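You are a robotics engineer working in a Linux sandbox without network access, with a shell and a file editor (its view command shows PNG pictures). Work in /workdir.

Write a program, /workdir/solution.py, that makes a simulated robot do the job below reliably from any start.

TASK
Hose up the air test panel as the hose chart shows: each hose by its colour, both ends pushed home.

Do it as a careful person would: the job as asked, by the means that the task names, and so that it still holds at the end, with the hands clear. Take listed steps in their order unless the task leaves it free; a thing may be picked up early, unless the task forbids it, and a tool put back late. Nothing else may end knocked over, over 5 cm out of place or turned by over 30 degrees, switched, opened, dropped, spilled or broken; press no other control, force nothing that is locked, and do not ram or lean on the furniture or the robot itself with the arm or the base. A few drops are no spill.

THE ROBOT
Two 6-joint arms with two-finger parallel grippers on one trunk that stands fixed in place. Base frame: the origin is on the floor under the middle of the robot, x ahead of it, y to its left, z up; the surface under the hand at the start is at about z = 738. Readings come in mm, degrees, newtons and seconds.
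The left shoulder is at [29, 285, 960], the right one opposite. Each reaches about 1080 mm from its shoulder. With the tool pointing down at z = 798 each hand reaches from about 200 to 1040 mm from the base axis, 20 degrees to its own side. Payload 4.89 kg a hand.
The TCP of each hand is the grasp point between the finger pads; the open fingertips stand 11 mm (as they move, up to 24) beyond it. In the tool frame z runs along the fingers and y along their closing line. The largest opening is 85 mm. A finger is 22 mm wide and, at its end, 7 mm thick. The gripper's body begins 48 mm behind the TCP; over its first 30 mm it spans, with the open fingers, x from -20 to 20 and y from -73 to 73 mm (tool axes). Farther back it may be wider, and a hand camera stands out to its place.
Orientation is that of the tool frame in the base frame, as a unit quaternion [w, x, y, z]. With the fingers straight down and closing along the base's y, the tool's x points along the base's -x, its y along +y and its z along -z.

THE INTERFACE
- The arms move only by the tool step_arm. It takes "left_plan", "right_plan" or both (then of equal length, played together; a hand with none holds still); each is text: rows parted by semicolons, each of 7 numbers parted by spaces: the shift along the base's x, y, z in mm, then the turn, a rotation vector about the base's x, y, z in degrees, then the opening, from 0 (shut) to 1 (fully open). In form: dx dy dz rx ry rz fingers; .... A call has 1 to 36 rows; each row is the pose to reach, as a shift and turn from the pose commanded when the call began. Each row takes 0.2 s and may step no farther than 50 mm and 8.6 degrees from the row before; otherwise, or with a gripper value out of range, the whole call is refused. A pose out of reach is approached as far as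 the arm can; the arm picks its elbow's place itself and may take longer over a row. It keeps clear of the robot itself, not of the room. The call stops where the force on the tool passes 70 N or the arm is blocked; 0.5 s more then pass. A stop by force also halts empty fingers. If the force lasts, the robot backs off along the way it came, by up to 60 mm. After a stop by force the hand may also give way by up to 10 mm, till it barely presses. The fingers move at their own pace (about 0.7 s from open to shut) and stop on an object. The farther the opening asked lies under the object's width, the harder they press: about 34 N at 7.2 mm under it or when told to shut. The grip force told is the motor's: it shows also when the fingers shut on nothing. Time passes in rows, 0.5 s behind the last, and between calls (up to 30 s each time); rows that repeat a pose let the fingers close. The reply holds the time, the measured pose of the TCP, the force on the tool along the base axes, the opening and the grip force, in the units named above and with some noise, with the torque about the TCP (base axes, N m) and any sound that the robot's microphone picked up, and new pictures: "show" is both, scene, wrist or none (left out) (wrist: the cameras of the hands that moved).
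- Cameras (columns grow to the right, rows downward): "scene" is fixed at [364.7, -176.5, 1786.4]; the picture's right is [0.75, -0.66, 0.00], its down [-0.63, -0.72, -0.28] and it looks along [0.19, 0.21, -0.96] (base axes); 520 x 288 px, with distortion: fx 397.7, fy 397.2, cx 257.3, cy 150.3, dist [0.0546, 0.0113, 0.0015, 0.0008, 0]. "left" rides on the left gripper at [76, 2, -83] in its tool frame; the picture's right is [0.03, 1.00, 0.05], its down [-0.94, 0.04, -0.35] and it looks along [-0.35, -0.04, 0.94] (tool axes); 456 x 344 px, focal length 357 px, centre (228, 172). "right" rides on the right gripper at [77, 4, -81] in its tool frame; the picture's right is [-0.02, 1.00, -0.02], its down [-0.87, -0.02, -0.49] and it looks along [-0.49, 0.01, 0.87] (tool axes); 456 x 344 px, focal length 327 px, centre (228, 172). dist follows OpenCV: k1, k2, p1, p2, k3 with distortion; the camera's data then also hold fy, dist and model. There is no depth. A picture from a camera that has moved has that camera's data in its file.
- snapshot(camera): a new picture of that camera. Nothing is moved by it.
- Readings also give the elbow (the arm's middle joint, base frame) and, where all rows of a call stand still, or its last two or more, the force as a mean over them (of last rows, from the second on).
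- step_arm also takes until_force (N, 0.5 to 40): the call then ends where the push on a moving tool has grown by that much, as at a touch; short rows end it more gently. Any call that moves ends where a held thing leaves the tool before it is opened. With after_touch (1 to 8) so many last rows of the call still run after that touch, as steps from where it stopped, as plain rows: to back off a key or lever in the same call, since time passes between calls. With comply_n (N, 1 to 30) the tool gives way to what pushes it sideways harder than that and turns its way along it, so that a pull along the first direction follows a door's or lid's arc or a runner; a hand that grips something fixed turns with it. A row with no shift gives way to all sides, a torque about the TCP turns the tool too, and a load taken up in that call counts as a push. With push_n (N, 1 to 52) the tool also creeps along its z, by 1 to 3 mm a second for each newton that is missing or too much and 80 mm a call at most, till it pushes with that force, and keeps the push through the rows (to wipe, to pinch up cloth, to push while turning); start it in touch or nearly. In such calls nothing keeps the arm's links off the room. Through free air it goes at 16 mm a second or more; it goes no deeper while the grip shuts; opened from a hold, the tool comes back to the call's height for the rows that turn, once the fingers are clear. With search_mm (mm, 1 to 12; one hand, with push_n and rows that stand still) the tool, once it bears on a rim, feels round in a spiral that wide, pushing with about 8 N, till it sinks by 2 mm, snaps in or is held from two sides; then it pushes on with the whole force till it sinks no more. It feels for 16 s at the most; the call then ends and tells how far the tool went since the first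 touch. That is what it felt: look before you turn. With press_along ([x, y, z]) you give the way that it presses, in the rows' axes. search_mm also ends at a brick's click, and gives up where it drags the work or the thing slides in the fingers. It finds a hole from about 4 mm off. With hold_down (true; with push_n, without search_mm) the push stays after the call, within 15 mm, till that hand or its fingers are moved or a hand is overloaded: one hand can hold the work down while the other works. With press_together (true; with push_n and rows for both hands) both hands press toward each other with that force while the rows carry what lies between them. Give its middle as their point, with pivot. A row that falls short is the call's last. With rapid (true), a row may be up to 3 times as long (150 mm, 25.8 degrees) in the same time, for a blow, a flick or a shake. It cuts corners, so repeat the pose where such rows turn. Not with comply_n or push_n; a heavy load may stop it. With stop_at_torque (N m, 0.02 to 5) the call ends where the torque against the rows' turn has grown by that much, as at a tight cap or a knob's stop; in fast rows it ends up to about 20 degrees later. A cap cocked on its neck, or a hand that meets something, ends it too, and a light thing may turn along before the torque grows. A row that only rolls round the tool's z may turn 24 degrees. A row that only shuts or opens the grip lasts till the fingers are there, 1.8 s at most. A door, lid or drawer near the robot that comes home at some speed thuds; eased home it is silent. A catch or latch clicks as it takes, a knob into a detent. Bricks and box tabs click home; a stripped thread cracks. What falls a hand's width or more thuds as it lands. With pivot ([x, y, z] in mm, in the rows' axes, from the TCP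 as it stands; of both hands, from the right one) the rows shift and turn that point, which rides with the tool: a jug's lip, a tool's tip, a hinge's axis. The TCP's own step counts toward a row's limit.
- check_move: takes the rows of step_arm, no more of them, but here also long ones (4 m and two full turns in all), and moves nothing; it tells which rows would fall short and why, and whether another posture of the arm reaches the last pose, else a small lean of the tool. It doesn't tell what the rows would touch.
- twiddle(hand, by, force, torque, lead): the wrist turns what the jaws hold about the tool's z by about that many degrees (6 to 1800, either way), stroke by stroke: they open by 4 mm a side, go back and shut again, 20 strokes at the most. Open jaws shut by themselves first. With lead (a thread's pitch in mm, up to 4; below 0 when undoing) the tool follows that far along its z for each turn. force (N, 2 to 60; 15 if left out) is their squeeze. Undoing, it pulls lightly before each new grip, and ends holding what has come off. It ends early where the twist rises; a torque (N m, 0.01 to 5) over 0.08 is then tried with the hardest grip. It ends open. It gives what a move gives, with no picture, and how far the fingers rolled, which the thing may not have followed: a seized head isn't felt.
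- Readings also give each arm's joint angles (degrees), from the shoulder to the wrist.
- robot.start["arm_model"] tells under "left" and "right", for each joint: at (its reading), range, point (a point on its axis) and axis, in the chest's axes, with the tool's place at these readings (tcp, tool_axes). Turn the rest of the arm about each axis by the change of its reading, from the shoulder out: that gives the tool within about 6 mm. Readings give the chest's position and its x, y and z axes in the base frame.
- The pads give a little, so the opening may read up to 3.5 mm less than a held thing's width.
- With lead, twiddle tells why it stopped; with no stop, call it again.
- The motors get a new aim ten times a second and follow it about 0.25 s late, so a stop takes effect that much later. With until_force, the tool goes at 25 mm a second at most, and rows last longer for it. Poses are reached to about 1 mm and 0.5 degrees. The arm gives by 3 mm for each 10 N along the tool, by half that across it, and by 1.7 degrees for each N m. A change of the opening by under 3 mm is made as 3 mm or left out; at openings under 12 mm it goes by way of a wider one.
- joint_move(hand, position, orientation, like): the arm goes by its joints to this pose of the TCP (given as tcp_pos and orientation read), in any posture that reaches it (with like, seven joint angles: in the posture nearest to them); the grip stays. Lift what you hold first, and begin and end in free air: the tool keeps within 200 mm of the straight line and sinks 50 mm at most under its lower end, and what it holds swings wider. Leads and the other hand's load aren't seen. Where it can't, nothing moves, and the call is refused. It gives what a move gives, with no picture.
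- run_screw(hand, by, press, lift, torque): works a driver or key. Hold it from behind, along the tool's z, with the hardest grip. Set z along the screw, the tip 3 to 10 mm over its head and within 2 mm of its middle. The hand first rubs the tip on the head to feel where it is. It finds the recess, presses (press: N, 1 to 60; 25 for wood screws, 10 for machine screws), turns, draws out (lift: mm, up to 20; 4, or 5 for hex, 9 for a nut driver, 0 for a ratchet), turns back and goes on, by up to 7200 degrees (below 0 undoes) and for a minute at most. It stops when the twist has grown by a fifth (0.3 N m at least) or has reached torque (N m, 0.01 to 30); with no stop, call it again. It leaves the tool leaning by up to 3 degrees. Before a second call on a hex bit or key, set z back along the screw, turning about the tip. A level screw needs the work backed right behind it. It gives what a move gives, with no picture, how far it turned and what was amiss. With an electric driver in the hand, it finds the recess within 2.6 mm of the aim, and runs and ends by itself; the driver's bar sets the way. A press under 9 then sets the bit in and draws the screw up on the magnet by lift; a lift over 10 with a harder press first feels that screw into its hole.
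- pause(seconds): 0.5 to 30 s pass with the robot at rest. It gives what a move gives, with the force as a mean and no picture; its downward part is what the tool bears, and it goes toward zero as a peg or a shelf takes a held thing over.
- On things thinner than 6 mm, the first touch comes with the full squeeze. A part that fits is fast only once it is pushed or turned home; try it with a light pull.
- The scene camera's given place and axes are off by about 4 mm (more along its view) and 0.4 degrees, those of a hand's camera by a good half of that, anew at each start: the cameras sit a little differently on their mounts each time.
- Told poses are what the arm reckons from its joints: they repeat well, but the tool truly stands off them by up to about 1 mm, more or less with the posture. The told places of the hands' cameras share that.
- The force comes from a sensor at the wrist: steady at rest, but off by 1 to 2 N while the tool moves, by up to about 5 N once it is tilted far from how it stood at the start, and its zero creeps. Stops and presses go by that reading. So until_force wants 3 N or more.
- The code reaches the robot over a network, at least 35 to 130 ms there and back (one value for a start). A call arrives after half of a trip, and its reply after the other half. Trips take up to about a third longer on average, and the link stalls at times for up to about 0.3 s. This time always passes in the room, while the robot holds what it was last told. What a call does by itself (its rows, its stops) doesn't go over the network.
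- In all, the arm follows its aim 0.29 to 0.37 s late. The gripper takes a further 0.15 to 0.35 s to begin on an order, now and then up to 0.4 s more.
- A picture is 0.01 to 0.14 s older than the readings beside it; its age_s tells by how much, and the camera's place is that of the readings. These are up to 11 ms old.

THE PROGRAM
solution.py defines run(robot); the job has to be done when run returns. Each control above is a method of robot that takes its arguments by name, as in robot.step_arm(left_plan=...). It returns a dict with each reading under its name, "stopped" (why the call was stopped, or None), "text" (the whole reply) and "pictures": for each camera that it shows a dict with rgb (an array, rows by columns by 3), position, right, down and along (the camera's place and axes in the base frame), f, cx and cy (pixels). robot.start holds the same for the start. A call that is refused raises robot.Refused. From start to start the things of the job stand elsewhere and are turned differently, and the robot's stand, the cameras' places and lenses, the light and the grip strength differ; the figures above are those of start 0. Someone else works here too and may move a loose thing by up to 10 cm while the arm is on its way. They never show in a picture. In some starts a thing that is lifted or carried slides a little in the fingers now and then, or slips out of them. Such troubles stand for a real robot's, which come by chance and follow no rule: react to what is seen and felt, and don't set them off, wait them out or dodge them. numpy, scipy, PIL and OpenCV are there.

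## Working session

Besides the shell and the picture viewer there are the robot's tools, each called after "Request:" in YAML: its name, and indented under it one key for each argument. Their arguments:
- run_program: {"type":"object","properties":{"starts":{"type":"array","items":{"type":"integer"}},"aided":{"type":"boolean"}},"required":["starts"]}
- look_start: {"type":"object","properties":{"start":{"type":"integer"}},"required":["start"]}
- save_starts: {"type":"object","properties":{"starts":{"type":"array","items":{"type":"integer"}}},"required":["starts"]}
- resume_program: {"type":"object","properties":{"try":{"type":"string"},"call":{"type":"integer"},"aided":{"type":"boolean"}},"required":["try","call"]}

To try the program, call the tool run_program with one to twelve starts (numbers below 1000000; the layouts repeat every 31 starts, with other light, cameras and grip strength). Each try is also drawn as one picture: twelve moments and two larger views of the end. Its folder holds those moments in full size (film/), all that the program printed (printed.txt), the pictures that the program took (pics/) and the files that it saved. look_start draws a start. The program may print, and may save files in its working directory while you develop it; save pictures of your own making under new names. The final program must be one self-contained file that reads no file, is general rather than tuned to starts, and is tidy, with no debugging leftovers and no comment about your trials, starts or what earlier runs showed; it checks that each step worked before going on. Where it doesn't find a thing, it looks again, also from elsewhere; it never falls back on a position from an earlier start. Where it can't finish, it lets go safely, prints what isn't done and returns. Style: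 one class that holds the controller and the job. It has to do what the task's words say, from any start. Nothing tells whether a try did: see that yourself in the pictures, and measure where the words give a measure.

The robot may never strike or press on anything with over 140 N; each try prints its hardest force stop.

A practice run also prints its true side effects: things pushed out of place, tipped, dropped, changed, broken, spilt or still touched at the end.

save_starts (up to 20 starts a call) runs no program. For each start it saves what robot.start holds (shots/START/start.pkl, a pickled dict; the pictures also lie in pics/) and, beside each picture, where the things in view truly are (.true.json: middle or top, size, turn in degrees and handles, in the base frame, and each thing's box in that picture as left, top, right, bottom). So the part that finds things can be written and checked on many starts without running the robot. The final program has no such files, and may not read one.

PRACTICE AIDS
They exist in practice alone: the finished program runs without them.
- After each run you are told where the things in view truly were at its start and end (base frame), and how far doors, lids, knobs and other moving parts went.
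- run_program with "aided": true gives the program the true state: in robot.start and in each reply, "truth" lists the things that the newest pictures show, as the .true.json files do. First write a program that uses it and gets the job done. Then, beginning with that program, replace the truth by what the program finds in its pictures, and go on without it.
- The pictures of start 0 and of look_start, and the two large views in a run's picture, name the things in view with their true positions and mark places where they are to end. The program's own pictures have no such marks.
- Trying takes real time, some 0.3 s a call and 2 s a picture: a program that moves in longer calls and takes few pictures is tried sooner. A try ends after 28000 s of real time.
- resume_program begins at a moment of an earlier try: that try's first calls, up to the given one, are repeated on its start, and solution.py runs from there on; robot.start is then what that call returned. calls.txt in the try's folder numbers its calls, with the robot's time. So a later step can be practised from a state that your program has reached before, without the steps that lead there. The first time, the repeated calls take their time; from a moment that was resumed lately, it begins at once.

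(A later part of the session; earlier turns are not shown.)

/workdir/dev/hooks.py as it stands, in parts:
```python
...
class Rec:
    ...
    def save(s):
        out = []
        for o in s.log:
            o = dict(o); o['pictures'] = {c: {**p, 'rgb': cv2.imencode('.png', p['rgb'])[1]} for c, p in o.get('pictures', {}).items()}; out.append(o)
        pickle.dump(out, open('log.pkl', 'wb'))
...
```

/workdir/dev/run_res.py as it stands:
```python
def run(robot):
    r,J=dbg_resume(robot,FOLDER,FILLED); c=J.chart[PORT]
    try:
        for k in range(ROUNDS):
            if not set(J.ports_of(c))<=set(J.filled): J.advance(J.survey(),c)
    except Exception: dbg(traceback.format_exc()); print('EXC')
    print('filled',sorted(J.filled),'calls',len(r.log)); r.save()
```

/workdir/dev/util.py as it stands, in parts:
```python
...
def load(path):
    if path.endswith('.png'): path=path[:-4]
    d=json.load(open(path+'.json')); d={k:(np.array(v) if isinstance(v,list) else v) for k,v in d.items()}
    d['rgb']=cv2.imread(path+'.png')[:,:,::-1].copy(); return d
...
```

Request:
run_program:
  starts: [17,18,19,20,21,22,23,24,25,26,27,28]

```text
start 17: the program ran to its end; ended at 1090 s after 502 calls; force stops 0; side effects: none; picture: runs/033_start17/film.png
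truly, at the start (base frame, mm): green air hose middle [605.0, 342.0, 743.0]; green hose plug middle [696.0, 279.0, 747.0], turned -143.0 degrees; green hose plug middle [593.0, 232.0, 747.0], turned -168.0 degrees; blue air hose middle [526.0, 138.0, 743.0]; blue hose plug middle [615.0, 187.0, 747.0], turned -79.0 degrees; blue hose plug middle [627.0, 128.0, 747.0], turned -76.0 degrees; black air hose middle [546.0, -46.0, 745.0]; black hose plug middle [632.0, 6.0, 747.0], turned -75.0 degrees; black hose plug middle [645.0, -40.0, 747.0], turned -69.0 degrees; yellow air hose middle [557.0, -98.0, 746.0]; yellow hose plug middle [658.0, -108.0, 747.0], turned -113.0 degrees; yellow hose plug middle [635.0, -162.0, 747.0], turned -111.0 degrees; red air hose middle [553.0, -304.0, 743.0]; red hose plug middle [657.0, -257.0, 747.0], turned -74.0 degrees; red hose plug middle [634.0, -377.0, 747.0], turned -113.0 degrees; black regulator bonnet middle [566.0, -430.0, 778.0], turned -108.0 degrees
truly, at the end (base frame, mm): green air hose middle [618.0, -119.0, 779.0]; green hose plug middle [711.0, -36.0, 784.0], turned -91.0 degrees; green hose plug middle [703.0, -210.0, 784.0], turned -94.0 degrees; blue air hose middle [631.0, 224.0, 773.0]; blue hose plug middle [728.0, 279.0, 784.0], turned -92.0 degrees; blue hose plug middle [722.0, 159.0, 784.0], turned -93.0 degrees; black air hose middle [614.0, -221.0, 783.0]; black hose plug middle [697.0, -315.0, 784.0], turned 87.0 degrees; black hose plug middle [707.0, -136.0, 784.0], turned 87.0 degrees; yellow air hose middle [635.0, 138.0, 776.0]; yellow hose plug middle [725.0, 229.0, 784.0], turned -92.0 degrees; yellow hose plug middle [716.0, 39.0, 784.0], turned -94.0 degrees; red air hose middle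 [628.0, 14.0, 777.0]; red hose plug middle [719.0, 104.0, 784.0], turned -92.0 degrees; red hose plug middle [709.0, -85.0, 784.0], turned -94.0 degrees; black regulator bonnet middle [566.0, -430.0, 778.0], turned -108.0 degrees
The black hose's free end cannot be taken, so the hose is begun anew from that end.
All hoses are fitted as the chart shows.

start 18: the program ran to its end; ended at 1100 s after 500 calls; force stops 0; side effects: none; picture: runs/033_start18/film.png
truly, at the start (base frame, mm): green air hose middle [533.0, 201.0, 748.0]; green hose plug middle [606.0, 282.0, 748.0], turned -60.0 degrees; green hose plug middle [638.0, 186.0, 748.0], turned -77.0 degrees; blue air hose middle [545.0, 127.0, 745.0]; blue hose plug middle [644.0, 160.0, 748.0], turned -86.0 degrees; blue hose plug middle [636.0, 83.0, 748.0], turned -97.0 degrees; black air hose middle [648.0, 97.0, 748.0]; black hose plug middle [732.0, 160.0, 748.0], turned -88.0 degrees; black hose plug middle [734.0, 100.0, 748.0], turned -88.0 degrees; yellow air hose middle [617.0, -57.0, 745.0]; yellow hose plug middle [706.0, -2.0, 748.0], turned -78.0 degrees; yellow hose plug middle [716.0, -86.0, 748.0], turned -87.0 degrees; red air hose middle [612.0, -132.0, 747.0]; red hose plug middle [712.0, -144.0, 748.0], turned -116.0 degrees; red hose plug middle [684.0, -203.0, 748.0], turned -116.0 degrees; black regulator bonnet middle [598.0, -429.0, 781.0], turned -116.0 degrees
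truly, at the end (base frame, mm): green air hose middle [658.0, -103.0, 782.0]; green hose plug middle [754.0, -26.0, 786.0], turned -96.0 degrees; green hose plug middle [736.0, -200.0, 786.0], turned -97.0 degrees; blue air hose middle [689.0, 237.0, 776.0]; blue hose plug middle [787.0, 287.0, 786.0], turned -95.0 degrees; blue hose plug middle [775.0, 168.0, 785.0], turned -96.0 degrees; black air hose middle [651.0, -219.0, 786.0]; black hose plug middle [744.0, -126.0, 786.0], turned -96.0 degrees; black hose plug middle [725.0, -304.0, 786.0], turned -96.0 degrees; yellow air hose middle [688.0, 152.0, 779.0]; yellow hose plug middle [782.0, 237.0, 786.0], turned -95.0 degrees; yellow hose plug middle [762.0, 49.0, 786.0], turned -96.0 degrees; red air hose middle [675.0, 27.0, 780.0]; red hose plug middle [769.0, 113.0, 786.0], turned -95.0 degrees; red hose plug middle [749.0, -76.0, 786.0], turned -96.0 degrees; black regulator bonnet middle [598.0, -429.0, 781.0], turned -116.0 degrees
The black hose's free end cannot be taken, so the hose is begun anew from that end.
All hoses are fitted as the chart shows.

start 19: the program ran to its end; ended at 920 s after 428 calls; force stops 0; side effects: none; picture: runs/033_start19/film.png
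truly, at the start (base frame, mm): green air hose middle [588.0, 282.0, 742.0]; green hose plug middle [689.0, 290.0, 745.0], turned -102.0 degrees; green hose plug middle [676.0, 232.0, 745.0], turned -102.0 degrees; blue air hose middle [623.0, 131.0, 742.0]; blue hose plug middle [718.0, 177.0, 745.0], turned -82.0 degrees; blue hose plug middle [720.0, 84.0, 745.0], turned -99.0 degrees; black air hose middle [605.0, -31.0, 742.0]; black hose plug middle [697.0, 11.0, 745.0], turned -83.0 degrees; black hose plug middle [705.0, -49.0, 745.0], turned -82.0 degrees; yellow air hose middle [527.0, -9.0, 744.0]; yellow hose plug middle [632.0, -34.0, 746.0], turned -120.0 degrees; yellow hose plug middle [573.0, -103.0, 745.0], turned -135.0 degrees; red air hose middle [597.0, -270.0, 742.0]; red hose plug middle [667.0, -196.0, 745.0], turned -62.0 degrees; red hose plug middle [694.0, -246.0, 745.0], turned -55.0 degrees
truly, at the end (base frame, mm): green air hose middle [661.0, -98.0, 778.0]; green hose plug middle [747.0, -8.0, 783.0], turned -88.0 degrees; green hose plug middle [752.0, -183.0, 783.0], turned -89.0 degrees; blue air hose middle [645.0, 244.0, 773.0]; blue hose plug middle [737.0, 307.0, 783.0], turned -88.0 degrees; blue hose plug middle [741.0, 187.0, 783.0], turned -89.0 degrees; black air hose middle [665.0, -201.0, 779.0]; black hose plug middle [750.0, -108.0, 783.0], turned -88.0 degrees; black hose plug middle [755.0, -288.0, 783.0], turned -88.0 degrees; yellow air hose middle [656.0, 159.0, 775.0]; yellow hose plug middle [739.0, 257.0, 783.0], turned -87.0 degrees; yellow hose plug middle [744.0, 67.0, 783.0], turned -89.0 degrees; red air hose middle [659.0, 35.0, 776.0]; red hose plug middle [742.0, 132.0, 783.0], turned -88.0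 degrees; red hose plug middle [748.0, -58.0, 783.0], turned -89.0 degrees
All hoses are fitted as the chart shows.

start 20: the program ran to its end; ended at 904 s after 418 calls; force stops 0; side effects: none; picture: runs/033_start20/film.png
truly, at the start (base frame, mm): green air hose middle [690.0, 330.0, 738.0]; green hose plug middle [792.0, 300.0, 741.0], turned -122.0 degrees; green hose plug middle [733.0, 234.0, 741.0], turned -138.0 degrees; blue air hose middle [672.0, 100.0, 738.0]; blue hose plug middle [756.0, 155.0, 741.0], turned -75.0 degrees; blue hose plug middle [772.0, 97.0, 741.0], turned -75.0 degrees; black air hose middle [716.0, 64.0, 745.0]; black hose plug middle [807.0, 21.0, 742.0], turned -131.0 degrees; black hose plug middle [773.0, -14.0, 741.0], turned -126.0 degrees; yellow air hose middle [666.0, -190.0, 738.0]; yellow hose plug middle [742.0, -114.0, 741.0], turned -57.0 degrees; yellow hose plug middle [768.0, -197.0, 741.0], turned -75.0 degrees; red air hose middle [686.0, -290.0, 738.0]; red hose plug middle [769.0, -222.0, 741.0], turned -70.0 degrees; red hose plug middle [791.0, -323.0, 741.0], turned -89.0 degrees; black regulator bonnet middle [627.0, -457.0, 773.0], turned -152.0 degrees
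truly, at the end (base frame, mm): green air hose middle [770.0, -80.0, 772.0]; green hose plug middle [870.0, -8.0, 779.0], turned -97.0 degrees; green hose plug middle [844.0, -180.0, 779.0], turned -100.0 degrees; blue air hose middle [816.0, 259.0, 769.0]; blue hose plug middle [917.0, 304.0, 779.0], turned -98.0 degrees; blue hose plug middle [899.0, 186.0, 779.0], turned -99.0 degrees; black air hose middle [755.0, -182.0, 773.0]; black hose plug middle [855.0, -107.0, 779.0], turned -97.0 degrees; black hose plug middle [828.0, -284.0, 779.0], turned -99.0 degrees; yellow air hose middle [811.0, 174.0, 771.0]; yellow hose plug middle [910.0, 254.0, 779.0], turned -97.0 degrees; yellow hose plug middle [881.0, 67.0, 779.0], turned -100.0 degrees; red air hose middle [793.0, 51.0, 771.0]; red hose plug middle [891.0, 131.0, 779.0], turned -98.0 degrees; red hose plug middle [862.0, -56.0, 779.0], turned -100.0 degrees; black regulator bonnet middle [627.0, -457.0, 773.0], turned -152.0 degrees
All hoses are fitted as the chart shows.

start 21: the program ran to its end; ended at 1929 s after 873 calls; force stops 0; side effects: none; picture: runs/033_start21/film.png
truly, at the start (base frame, mm): green air hose middle [774.0, 321.0, 736.0]; green hose plug middle [855.0, 267.0, 739.0], turned -140.0 degrees; green hose plug middle [827.0, 240.0, 739.0], turned -129.0 degrees; blue air hose middle [780.0, 130.0, 736.0]; blue hose plug middle [879.0, 140.0, 739.0], turned -101.0 degrees; blue hose plug middle [868.0, 82.0, 739.0], turned -101.0 degrees; black air hose middle [761.0, -14.0, 736.0]; black hose plug middle [866.0, 16.0, 739.0], turned -91.0 degrees; black hose plug middle [837.0, -93.0, 739.0], turned -118.0 degrees; yellow air hose middle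 [729.0, -212.0, 739.0]; yellow hose plug middle [757.0, -108.0, 740.0], turned -40.0 degrees; yellow hose plug middle [832.0, -180.0, 739.0], turned -46.0 degrees; red air hose middle [657.0, -210.0, 736.0]; red hose plug middle [760.0, -212.0, 740.0], turned -122.0 degrees; red hose plug middle [726.0, -277.0, 739.0], turned -93.0 degrees; red adjusting cap middle [587.0, -469.0, 743.0], turned -152.0 degrees
truly, at the end (base frame, mm): green air hose middle [788.0, -91.0, 769.0]; green hose plug middle [887.0, -17.0, 777.0], turned -97.0 degrees; green hose plug middle [862.0, -190.0, 777.0], turned -100.0 degrees; blue air hose middle [831.0, 249.0, 766.0]; blue hose plug middle [931.0, 295.0, 777.0], turned -97.0 degrees; blue hose plug middle [914.0, 176.0, 777.0], turned -99.0 degrees; black air hose middle [774.0, -194.0, 771.0]; black hose plug middle [872.0, -117.0, 777.0], turned -96.0 degrees; black hose plug middle [847.0, -294.0, 777.0], turned -98.0 degrees; yellow air hose middle [826.0, 164.0, 771.0]; yellow hose plug middle [924.0, 245.0, 777.0], turned -96.0 degrees; yellow hose plug middle [897.0, 58.0, 777.0], turned -100.0 degrees; red air hose middle [802.0, -8.0, 754.0]; red hose plug middle [878.0, -43.0, 739.0], turned -148.0 degrees; red hose plug middle [880.0, -66.0, 777.0], turned -98.0 degrees; red adjusting cap middle [587.0, -469.0, 743.0], turned -152.0 degrees
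The red hose's free end cannot be taken, so the hose is begun anew from that end.
The red hose's free end cannot be taken, so the hose is begun anew from that end.
The red hose's free end cannot be taken, so the hose is begun anew from that end.
The red hose's free end cannot be taken, so the hose is begun anew from that end.
The red hose's free end cannot be taken, so the hose is begun anew from that end.
The red hose's free end cannot be taken, so the hose is begun anew from that end.
The red hose's free end cannot be taken, so the hose is begun anew from that end.
Not done: these hoses are not home at both ends: red.

start 22: the program ran to its end; ended at 947 s after 428 calls; force stops 0; side effects: none; picture: runs/033_start22/film.png
truly, at the start (base frame, mm): green air hose middle [525.0, 338.0, 753.0]; green hose plug middle [630.0, 300.0, 756.0], turned -130.0 degrees; green hose plug middle [540.0, 225.0, 756.0], turned -155.0 degrees; blue air hose middle [520.0, 113.0, 753.0]; blue hose plug middle [618.0, 143.0, 756.0], turned -90.0 degrees; blue hose plug middle [618.0, 83.0, 756.0], turned -90.0 degrees; black air hose middle [515.0, -43.0, 753.0]; black hose plug middle [594.0, 22.0, 756.0], turned -68.0 degrees; black hose plug middle [617.0, -33.0, 756.0], turned -68.0 degrees; yellow air hose middle [559.0, -134.0, 753.0]; yellow hose plug middle [658.0, -149.0, 756.0], turned -116.0 degrees; yellow hose plug middle [641.0, -192.0, 756.0], turned -109.0 degrees; red air hose middle [544.0, -289.0, 753.0]; red hose plug middle [643.0, -261.0, 756.0], turned -91.0 degrees; red hose plug middle [640.0, -326.0, 756.0], turned -93.0 degrees; black regulator bonnet middle [595.0, -441.0, 790.0], turned -43.0 degrees
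truly, at the end (base frame, mm): green air hose middle [617.0, -124.0, 787.0]; green hose plug middle [707.0, -38.0, 794.0], turned -90.0 degrees; green hose plug middle [705.0, -213.0, 794.0], turned -92.0 degrees; blue air hose middle [616.0, 219.0, 783.0]; blue hose plug middle [712.0, 277.0, 794.0], turned -90.0 degrees; blue hose plug middle [710.0, 157.0, 793.0], turned -91.0 degrees; black air hose middle [616.0, -227.0, 789.0]; black hose plug middle [706.0, -138.0, 794.0], turned -90.0 degrees; black hose plug middle [704.0, -318.0, 794.0], turned -91.0 degrees; yellow air hose middle [623.0, 133.0, 785.0]; yellow hose plug middle [711.0, 227.0, 794.0], turned -90.0 degrees; yellow hose plug middle [709.0, 37.0, 794.0], turned -91.0 degrees; red air hose middle [621.0, 9.0, 786.0]; red hose plug middle [709.0, 102.0, 794.0], turned -90.0 degrees; red hose plug middle [707.0, -87.0, 794.0], turned -92.0 degrees; black regulator bonnet middle [595.0, -441.0, 790.0], turned -43.0 degrees
All hoses are fitted as the chart shows.

start 23: the program ran to its end; ended at 960 s after 452 calls; force stops 0; side effects: none; picture: runs/033_start23/film.png
truly, at the start (base frame, mm): green air hose middle [542.0, 279.0, 750.0]; green hose plug middle [647.0, 314.0, 754.0], turned -89.0 degrees; green hose plug middle [624.0, 205.0, 754.0], turned -115.0 degrees; blue air hose middle [637.0, 25.0, 755.0]; blue hose plug middle [701.0, 104.0, 754.0], turned -56.0 degrees; blue hose plug middle [730.0, 61.0, 754.0], turned -51.0 degrees; black air hose middle [622.0, -42.0, 753.0]; black hose plug middle [712.0, 0.0, 755.0], turned -80.0 degrees; black hose plug middle [719.0, -31.0, 754.0], turned -68.0 degrees; yellow air hose middle [674.0, -94.0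, 754.0]; yellow hose plug middle [775.0, -96.0, 754.0], turned -108.0 degrees; yellow hose plug middle [761.0, -144.0, 754.0], turned -103.0 degrees; red air hose middle [618.0, -246.0, 750.0]; red hose plug middle [718.0, -225.0, 754.0], turned -95.0 degrees; red hose plug middle [713.0, -284.0, 754.0], turned -95.0 degrees; black regulator bonnet middle [769.0, -453.0, 785.0], turned -81.0 degrees
truly, at the end (base frame, mm): green air hose middle [734.0, -123.0, 784.0]; green hose plug middle [803.0, -19.0, 791.0], turned -77.0 degrees; green hose plug middle [840.0, -189.0, 791.0], turned -78.0 degrees; blue air hose middle [656.0, 211.0, 782.0]; blue hose plug middle [736.0, 289.0, 791.0], turned -77.0 degrees; blue hose plug middle [762.0, 172.0, 791.0], turned -78.0 degrees; black air hose middle [757.0, -223.0, 786.0]; black hose plug middle [824.0, -117.0, 791.0], turned -77.0 degrees; black hose plug middle [863.0, -292.0, 791.0], turned -78.0 degrees; yellow air hose middle [682.0, 129.0, 783.0]; yellow hose plug middle [747.0, 240.0, 791.0], turned -77.0 degrees; yellow hose plug middle [787.0, 55.0, 791.0], turned -78.0 degrees; red air hose middle [708.0, 6.0, 784.0]; red hose plug middle [773.0, 118.0, 791.0], turned -76.0 degrees; red hose plug middle [814.0, -67.0, 791.0], turned -78.0 degrees; black regulator bonnet middle [769.0, -453.0, 785.0], turned -81.0 degrees
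All hoses are fitted as the chart shows.

start 24: the program ran to its end; ended at 1300 s after 548 calls; force stops 0; side effects: none; picture: runs/033_start24/film.png
truly, at the start (base frame, mm): green air hose middle [678.0, 212.0, 737.0]; green hose plug middle [756.0, 293.0, 740.0], turned -60.0 degrees; green hose plug middle [784.0, 183.0, 740.0], turned -85.0 degrees; blue air hose middle [755.0, 79.0, 737.0]; blue hose plug middle [831.0, 146.0, 740.0], turned -66.0 degrees; blue hose plug middle [855.0, 91.0, 740.0], turned -66.0 degrees; black air hose middle [742.0, 48.0, 741.0]; black hose plug middle [857.0, 26.0, 741.0], turned -115.0 degrees; black hose plug middle [756.0, -64.0, 740.0], turned -154.0 degrees; yellow air hose middle [693.0, -113.0, 737.0]; yellow hose plug middle [793.0, -91.0, 740.0], turned -93.0 degrees; yellow hose plug middle [788.0, -140.0, 740.0], turned -89.0 degrees; red air hose middle [671.0, -245.0, 737.0]; red hose plug middle [776.0, -218.0, 740.0], turned -94.0 degrees; red hose plug middle [756.0, -299.0, 740.0], turned -95.0 degrees; black regulator bonnet middle [644.0, -414.0, 770.0], turned -84.0 degrees
truly, at the end (base frame, mm): green air hose middle [789.0, -108.0, 772.0]; green hose plug middle [887.0, -32.0, 778.0], turned -96.0 degrees; green hose plug middle [866.0, -205.0, 778.0], turned -98.0 degrees; blue air hose middle [826.0, 233.0, 768.0]; blue hose plug middle [926.0, 280.0, 777.0], turned -96.0 degrees; blue hose plug middle [912.0, 162.0, 778.0], turned -97.0 degrees; black air hose middle [776.0, -209.0, 774.0]; black hose plug middle [875.0, -131.0, 778.0], turned -97.0 degrees; black hose plug middle [853.0, -310.0, 778.0], turned -98.0 degrees; yellow air hose middle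 [823.0, 148.0, 769.0]; yellow hose plug middle [920.0, 231.0, 778.0], turned -96.0 degrees; yellow hose plug middle [897.0, 43.0, 777.0], turned -99.0 degrees; red air hose middle [807.0, 24.0, 771.0]; red hose plug middle [905.0, 106.0, 778.0], turned -95.0 degrees; red hose plug middle [881.0, -81.0, 777.0], turned -99.0 degrees; black regulator bonnet middle [644.0, -414.0, 770.0], turned -84.0 degrees
The blue hose slipped out of the left hand and will be taken anew.
The blue hose slipped out of the left hand and will be taken anew.
All hoses are fitted as the chart shows.

start 25: the program ran to its end; ended at 901 s after 413 calls; force stops 0; side effects: none; picture: runs/033_start25/film.png
truly, at the start (base frame, mm): green air hose middle [655.0, 288.0, 735.0]; green hose plug middle [754.0, 236.0, 738.0], turned -132.0 degrees; green hose plug middle [662.0, 180.0, 738.0], turned -158.0 degrees; blue air hose middle [600.0, 120.0, 735.0]; blue hose plug middle [702.0, 100.0, 738.0], turned -118.0 degrees; blue hose plug middle [670.0, 46.0, 738.0], turned -118.0 degrees; black air hose middle [607.0, -4.0, 735.0]; black hose plug middle [710.0, 4.0, 738.0], turned -102.0 degrees; black hose plug middle [694.0, -57.0, 739.0], turned -103.0 degrees; yellow air hose middle [649.0, -82.0, 738.0]; yellow hose plug middle [744.0, -115.0, 738.0], turned -127.0 degrees; yellow hose plug middle [710.0, -165.0, 738.0], turned -127.0 degrees; red air hose middle [551.0, -258.0, 735.0]; red hose plug middle [598.0, -155.0, 738.0], turned -44.0 degrees; red hose plug middle [666.0, -262.0, 738.0], turned -75.0 degrees; black regulator bonnet middle [527.0, -398.0, 771.0], turned -88.0 degrees
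truly, at the end (base frame, mm): green air hose middle [687.0, -115.0, 769.0]; green hose plug middle [792.0, -49.0, 775.0], turned -101.0 degrees; green hose plug middle [756.0, -219.0, 775.0], turned -103.0 degrees; blue air hose middle [753.0, 221.0, 765.0]; blue hose plug middle [858.0, 259.0, 775.0], turned -101.0 degrees; blue hose plug middle [833.0, 142.0, 775.0], turned -102.0 degrees; black air hose middle [666.0, -216.0, 771.0]; black hose plug middle [771.0, -147.0, 775.0], turned -101.0 degrees; black hose plug middle [734.0, -322.0, 776.0], turned -102.0 degrees; yellow air hose middle [743.0, 136.0, 767.0]; yellow hose plug middle [847.0, 210.0, 776.0], turned -101.0 degrees; yellow hose plug middle [808.0, 25.0, 775.0], turned -103.0 degrees; red air hose middle [717.0, 13.0, 768.0]; red hose plug middle [821.0, 88.0, 776.0], turned -101.0 degrees; red hose plug middle [782.0, -97.0, 776.0], turned -103.0 degrees; black regulator bonnet middle [527.0, -398.0, 771.0], turned -88.0 degrees
All hoses are fitted as the chart shows.

start 26: the program ran to its end; ended at 952 s after 443 calls; force stops 0; side effects: none; picture: runs/033_start26/film.png
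truly, at the start (base frame, mm): green air hose middle [742.0, 327.0, 740.0]; green hose plug middle [843.0, 301.0, 743.0], turned -122.0 degrees; green hose plug middle [807.0, 249.0, 743.0], turned -121.0 degrees; blue air hose middle [701.0, 168.0, 740.0]; blue hose plug middle [806.0, 155.0, 743.0], turned -117.0 degrees; blue hose plug middle [762.0, 79.0, 743.0], turned -128.0 degrees; black air hose middle [614.0, -38.0, 742.0]; black hose plug middle [688.0, 41.0, 743.0], turned -62.0 degrees; black hose plug middle [721.0, -43.0, 744.0], turned -74.0 degrees; yellow air hose middle [618.0, -117.0, 740.0]; yellow hose plug middle [720.0, -106.0, 743.0], turned -101.0 degrees; yellow hose plug middle [708.0, -165.0, 743.0], turned -101.0 degrees; red air hose middle [607.0, -242.0, 740.0]; red hose plug middle [712.0, -219.0, 743.0], turned -95.0 degrees; red hose plug middle [692.0, -309.0, 743.0], turned -112.0 degrees; black regulator bonnet middle [575.0, -414.0, 773.0], turned -85.0 degrees
truly, at the end (base frame, mm): green air hose middle [727.0, -108.0, 775.0]; green hose plug middle [833.0, -43.0, 781.0], turned -102.0 degrees; green hose plug middle [796.0, -213.0, 781.0], turned -103.0 degrees; blue air hose middle [794.0, 227.0, 771.0]; blue hose plug middle [900.0, 265.0, 781.0], turned -102.0 degrees; blue hose plug middle [874.0, 148.0, 781.0], turned -103.0 degrees; black air hose middle [705.0, -210.0, 776.0]; black hose plug middle [812.0, -140.0, 781.0], turned -101.0 degrees; black hose plug middle [774.0, -316.0, 781.0], turned -102.0 degrees; yellow air hose middle [784.0, 142.0, 772.0]; yellow hose plug middle [889.0, 216.0, 781.0], turned -101.0 degrees; yellow hose plug middle [849.0, 31.0, 780.0], turned -103.0 degrees; red air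 hose middle [757.0, 20.0, 774.0]; red hose plug middle [863.0, 94.0, 781.0], turned -102.0 degrees; red hose plug middle [822.0, -91.0, 781.0], turned -103.0 degrees; black regulator bonnet middle [575.0, -414.0, 773.0], turned -85.0 degrees
All hoses are fitted as the chart shows.

start 27: the program ran to its end; ended at 1028 s after 476 calls; force stops 0; side effects: none; picture: runs/033_start27/film.png
truly, at the start (base frame, mm): green air hose middle [680.0, 338.0, 753.0]; green hose plug middle [772.0, 293.0, 756.0], turned -147.0 degrees; green hose plug middle [728.0, 251.0, 756.0], turned -118.0 degrees; blue air hose middle [551.0, 130.0, 753.0]; blue hose plug middle [648.0, 141.0, 756.0], turned -100.0 degrees; blue hose plug middle [647.0, 92.0, 756.0], turned -104.0 degrees; black air hose middle [685.0, 20.0, 753.0]; black hose plug middle [789.0, 25.0, 756.0], turned -108.0 degrees; black hose plug middle [771.0, -32.0, 756.0], turned -107.0 degrees; yellow air hose middle [609.0, -186.0, 755.0]; yellow hose plug middle [693.0, -128.0, 756.0], turned -71.0 degrees; yellow hose plug middle [706.0, -167.0, 757.0], turned -63.0 degrees; red air hose middle [623.0, -251.0, 756.0]; red hose plug middle [722.0, -232.0, 757.0], turned -98.0 degrees; red hose plug middle [719.0, -292.0, 756.0], turned -97.0 degrees; black regulator bonnet middle [602.0, -463.0, 790.0], turned -82.0 degrees
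truly, at the end (base frame, mm): green air hose middle [718.0, -121.0, 787.0]; green hose plug middle [816.0, -43.0, 794.0], turned -95.0 degrees; green hose plug middle [799.0, -216.0, 793.0], turned -96.0 degrees; blue air hose middle [747.0, 220.0, 780.0]; blue hose plug middle [847.0, 271.0, 793.0], turned -95.0 degrees; blue hose plug middle [835.0, 152.0, 793.0], turned -96.0 degrees; black air hose middle [708.0, -225.0, 789.0]; black hose plug middle [807.0, -142.0, 793.0], turned -95.0 degrees; black hose plug middle [789.0, -321.0, 794.0], turned -96.0 degrees; yellow air hose middle [746.0, 135.0, 783.0]; yellow hose plug middle [842.0, 221.0, 793.0], turned -94.0 degrees; yellow hose plug middle [824.0, 33.0, 793.0], turned -97.0 degrees; red air hose middle [734.0, 11.0, 785.0]; red hose plug middle [830.0, 96.0, 793.0], turned -95.0 degrees; red hose plug middle [812.0, -92.0, 793.0], turned -96.0 degrees; black regulator bonnet middle [602.0, -463.0, 790.0], turned -82.0 degrees
All hoses are fitted as the chart shows.

start 28: the program ran to its end; ended at 947 s after 431 calls; force stops 0; side effects: none; picture: runs/033_start28/film.png
truly, at the start (base frame, mm): green air hose middle [564.0, 156.0, 749.0]; green hose plug middle [602.0, 261.0, 752.0], turned -39.0 degrees; green hose plug middle [675.0, 170.0, 752.0], turned -65.0 degrees; blue air hose middle [627.0, 24.0, 751.0]; blue hose plug middle [712.0, 80.0, 752.0], turned -77.0 degrees; blue hose plug middle [732.0, 12.0, 753.0], turned -77.0 degrees; black air hose middle [611.0, -23.0, 751.0]; black hose plug middle [709.0, -42.0, 752.0], turned -117.0 degrees; black hose plug middle [694.0, -74.0, 752.0], turned -105.0 degrees; yellow air hose middle [603.0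, -163.0, 749.0]; yellow hose plug middle [695.0, -121.0, 752.0], turned -83.0 degrees; yellow hose plug middle [703.0, -181.0, 752.0], turned -82.0 degrees; red air hose middle [500.0, -215.0, 749.0]; red hose plug middle [595.0, -244.0, 752.0], turned -124.0 degrees; red hose plug middle [574.0, -283.0, 752.0], turned -116.0 degrees; black regulator bonnet middle [614.0, -489.0, 785.0], turned -60.0 degrees
truly, at the end (base frame, mm): green air hose middle [692.0, -145.0, 781.0]; green hose plug middle [782.0, -59.0, 789.0], turned -89.0 degrees; green hose plug middle [781.0, -233.0, 789.0], turned -91.0 degrees; blue air hose middle [689.0, 198.0, 778.0]; blue hose plug middle [783.0, 256.0, 789.0], turned -89.0 degrees; blue hose plug middle [782.0, 137.0, 789.0], turned -91.0 degrees; black air hose middle [693.0, -248.0, 782.0]; black hose plug middle [781.0, -159.0, 789.0], turned -89.0 degrees; black hose plug middle [780.0, -339.0, 789.0], turned -90.0 degrees; yellow air hose middle [696.0, 112.0, 779.0]; yellow hose plug middle [783.0, 206.0, 789.0], turned -89.0 degrees; yellow hose plug middle [782.0, 17.0, 789.0], turned -91.0 degrees; red air hose middle [696.0, -14.0, 780.0]; red hose plug middle [782.0, 81.0, 789.0], turned -89.0 degrees; red hose plug middle [781.0, -109.0, 789.0], turned -91.0 degrees; black regulator bonnet middle [614.0, -489.0, 785.0], turned -60.0 degrees
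All hoses are fitted as the chart shows.
```

View /workdir/runs/033_start21/film.png

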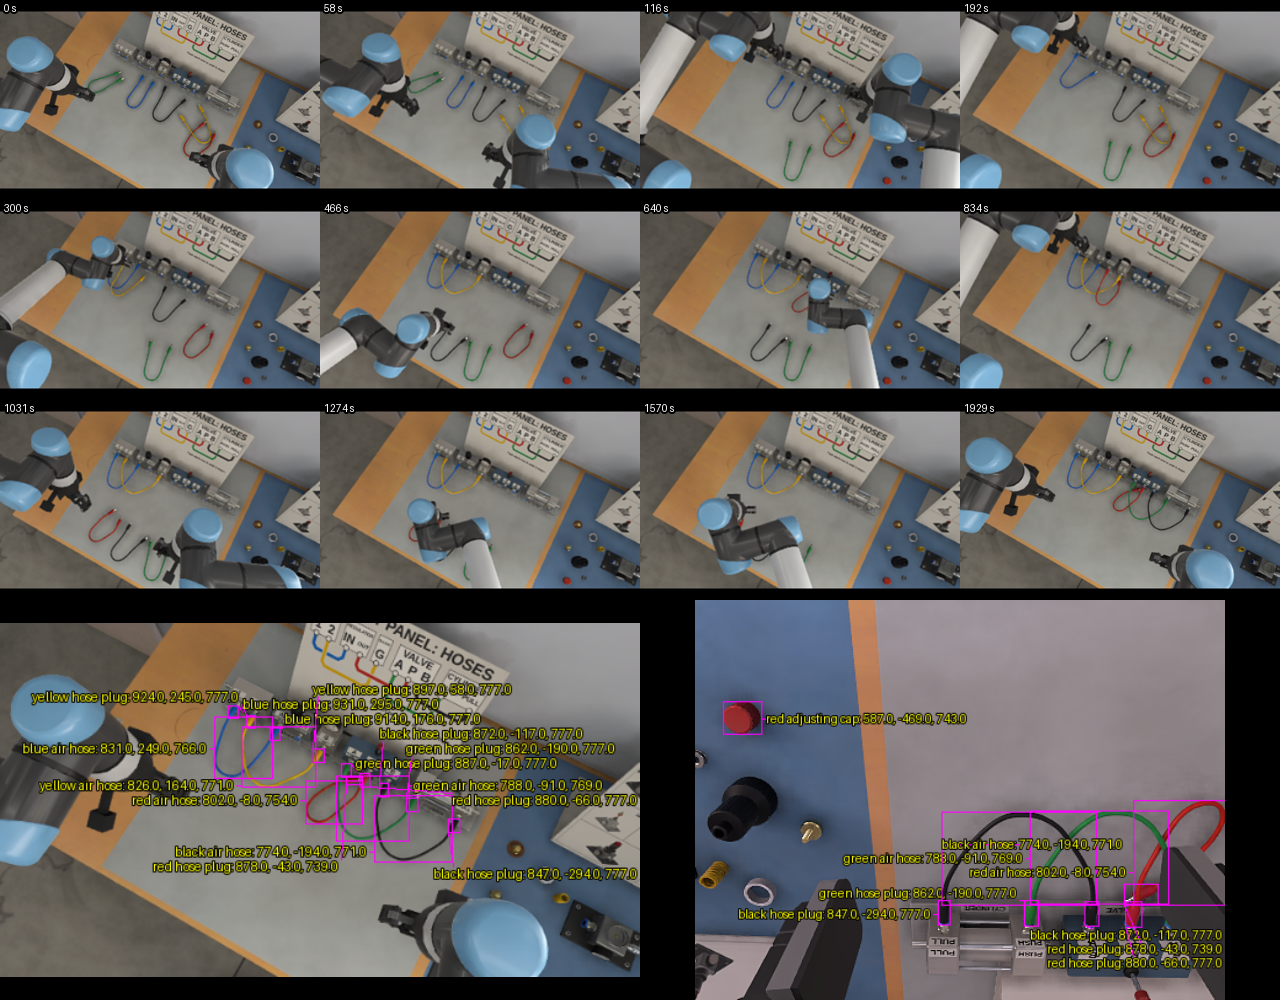

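```bash
cd /workdir && cp solution.py solution_033.py && cp -r src src_033; cat dev/run_dev.py; cat dev/why.py; cat dev/res.sh
```

```text
def run(robot):
    r=Rec(robot); J=HoseFitter(r); J.tugs=int(FORCE_AGAIN and round(robot.start['left_tcp_pos'][0]*10)%3==0)
    try: print(J.work())
    except Exception: dbg(traceback.format_exc()); print('EXC')
    print('filled',len(J.filled)); r.save()
FORCE_AGAIN=True
# why.py run:map ...   (dry-run of plan_grasp at the round that followed that map)
import sys,re; sys.path.insert(0,'/workdir/dev')
from t9 import *
def state(run,mp,cache={}):
    if run not in cache: cache.clear(); cache[run]=job(run)
    J,L,_=cache[run]; f=set(); m=None
    for l in open(f'/workdir/runs/{run}/dbg.txt'):
        w=l.split()
        if not w: continue
        if w[0]=='map': m=int(w[1])
        if w[0]=='plugged' and w[2]=='True': f.add(int(w[1]))
        if w[0]=='unplug': f.discard(int(w[1]))
        if w[0]=='round' and m==mp: c=int(w[4]); col=w[1]; port=int(w[2]); break
    J.filled=dict.fromkeys(f); return J,J.map_bench(views(J,L,[c-2,c-1,c])),col,port
if __name__=='__main__':
  for a in sys.argv[2:]:
    st,ms=a.split(':')
    for mp in ms.split(','):
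        J,b,col,port=state(f'{sys.argv[1]}_start{st}',int(mp)); s=J.panel.spacing[port]; an=J.anchor_of(col)
        P=J.free_plugs(b,col); goals=[(s,-18,45),(s,30,75)]
        if not P: print(st,mp,'no plug')
        for p in P:
            o=''
            for pitch in S.PITCHES:
                place,turn=J.grasp_pose(J.at(*p.spot,7.3),J.panel.yaw+p.angle,0,pitch,0)
                h=J.best_hand([(place,turn),(place+75*S.UP,turn)]+[J.holding_pose(*g,pitch) for g in goals])
                o+=f" {pitch}{(h or '-')[0]}{'y' if J.hand_fits(place,turn,S.PLUG_OPENING) else 'n'}"
            print(st,mp,col,p.spot,p.angle,round(p.score,2),'gap',an and (p.spot[0]-np.array(an.gap)).round(),'room',J.has_room(b,col,p),o,J.plan_grasp(b,col,p,goals))
#!/bin/bash
# res.sh folder filled port rounds
cd /workdir; (echo "FOLDER='$1'; FILLED=[$2]; PORT=$3; ROUNDS=$4"; cat dev/run_res.py) > /tmp/run_res.py; dev/build.sh /tmp/run_res.py
```

```bash
cd /workdir && ls runs/033_start21/pics | head -8; ls runs/033_start21/pics | wc -l; cat runs/033_start21/pics/$(ls runs/033_start21/pics | grep json | tail -1); cat > dev/surv.py <<'E'
import sys,glob,re,json,numpy as np
from PIL import Image,ImageDraw
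d=f'/workdir/runs/{sys.argv[1]}/pics/'
F=sorted(glob.glob(d+'*_left.json'),key=lambda p:int(re.search(r'(\d+)_left',p).group(1)))
out=[]
for f in F:
    import os
    if not os.path.exists(f.replace('_left','_right')): continue
    j=json.load(open(f)); a=np.degrees(np.arccos(-j['along'][2]))
    if abs(a-24)<2: out.append(f)
print(len(out),[int(re.search(r'(\d+)_left',p).group(1)) for p in out])
E
python3 dev/surv.py 033_start21; cat dev/t9.py; sed -n 1,200p dev/dbg.py 2>/dev/null | head -80; cat dev/build.sh
```

```text
000_left.json
000_left.png
000_right.json
000_right.png
000_scene.json
000_scene.png
001_left.json
001_left.png
602
{"position": [717.3, -172.3, 1123.2], "right": [0.2612, 0.9652, -0.0125], "down": [0.8797, -0.2326, 0.4147], "along": [0.3974, -0.1193, -0.9099], "f": 357.5, "cx": 228.0, "cy": 172.0, "age_s": 0.089}41 [0, 32, 58, 102, 140, 196, 234, 256, 293, 317, 355, 359, 362, 365, 389, 428, 452, 489, 492, 495, 499, 522, 541, 579, 602, 621, 658, 662, 665, 668, 690, 727, 750, 787, 790, 793, 796, 833, 868, 905, 938]
import sys,re; sys.path.insert(0,'/workdir/dev')
from util import *
from types import SimpleNamespace as NS
S=src(); S.dbg=S.dbg_map=lambda *a:None
def job(run):
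    L=loadlog(run); P=pickle.load(open(f'/workdir/runs/{run}/panel.pkl','rb'))
    J=S.HoseFitter(NS(start=L[0])); J.chart=P.pop('chart'); J.panel=NS(**P); J.mount=J.panel.mount
    t=open(f'/workdir/runs/{run}/dbg.txt').read(); R=[]
    for m in re.finditer(r'round (\w+) (\d+) call (\d+)',t):
        R.append((int(m.group(3)),{int(p) for p in re.findall(r'plugged (\d) True',t[:m.start()])}))
    return J,L,R
def views(J,L,calls): return [S.remounted(S.make_view(L[c],h),J.mount[h]) for c in calls for h in L[c]['pictures'] if h!='scene']
if __name__=='__main__':
  for st in (0,1,2,3,5,6,9,11):
    J,L,R=job(f'013_start{st}'); on=[];off=[];blind=0
    for c,f in R:
        V=views(J,L,[c])
        for k,s in enumerate(J.panel.spacing):
            d,x=np.mgrid[6:22,-3:4]; sh=[]
            for v in V:
                px=S.project(v,J.at(s+x,d,45))
                if S.sample(v.free,px).min()>0.99:
                    rgb=S.balanced(v.rgb,v.free>0); sh.append(S.colour_masks(S.sample(rgb,px),np.median(rgb[v.free>0]))[J.chart[k]].mean())
            if not sh: blind+=1
            else: (on if k in f else off).append((round(max(sh),2),k))
    print(st,'on',sorted(on)[:4],'off',sorted(off)[-3:],'blind',blind,'eye',[round(J.eye[h][1]) for h in S.HANDS],[round(v.f) for v in V])
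#!/bin/bash
cd /workdir; cat src/*.py dev/hooks.py $1 > solution.py; python3 -c "import ast;ast.parse(open('/workdir/solution.py').read())"
```

```bash
cd /workdir && python3 - <<'E'
import numpy as np
from PIL import Image,ImageDraw
d='runs/033_start21/pics/'
N=[293,317,355,359,362,365,428,489,492,495,499,579,658,727,787,796]
ims=[]
for n in N:
    im=Image.open(d+f'{n:03d}_left.png').convert('RGB').rotate(180).crop((156,60,456,344)); ImageDraw.Draw(im).text((4,4),str(n),fill=(255,255,0)); ims.append(np.array(im))
Image.fromarray(np.vstack([np.hstack(ims[i:i+4]) for i in range(0,16,4)])).save('/tmp/m.png')
E
```

```text
(no output)
```

View /tmp/m.png

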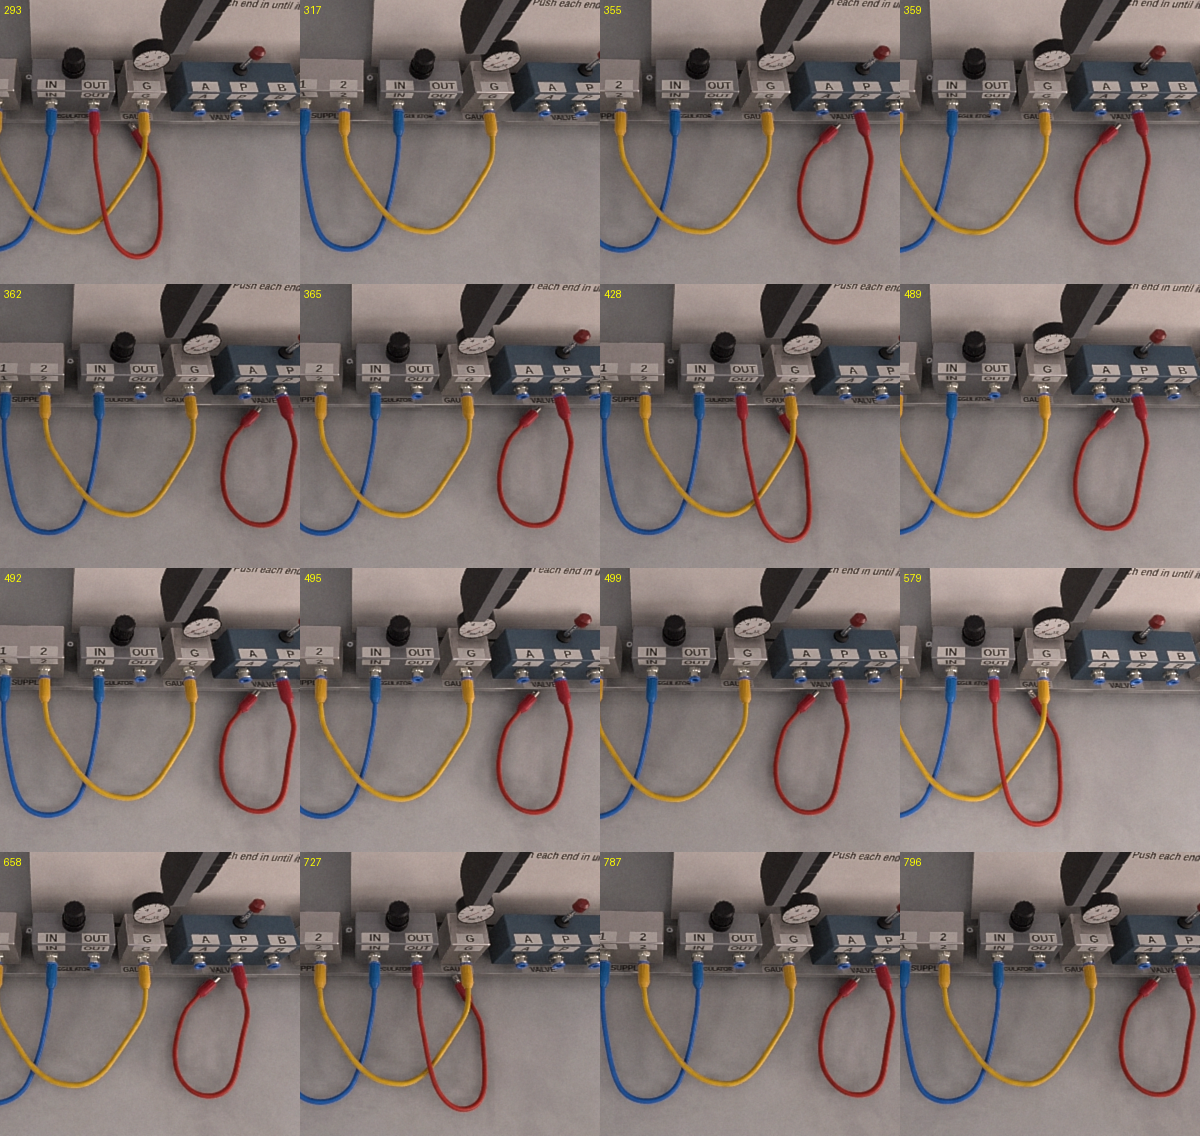

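Request:
save_starts:
  starts: [21,17,18,633,636]

```text
shots/21: start.pkl, pics/000_scene.true.json, pics/000_right.true.json, pics/000_left.true.json
shots/17: start.pkl, pics/000_scene.true.json, pics/000_right.true.json, pics/000_left.true.json
shots/18: start.pkl, pics/000_scene.true.json, pics/000_right.true.json, pics/000_left.true.json
shots/633: start.pkl, pics/000_scene.true.json, pics/000_right.true.json, pics/000_left.true.json
shots/636: start.pkl, pics/000_scene.true.json, pics/000_right.true.json, pics/000_left.true.json
```

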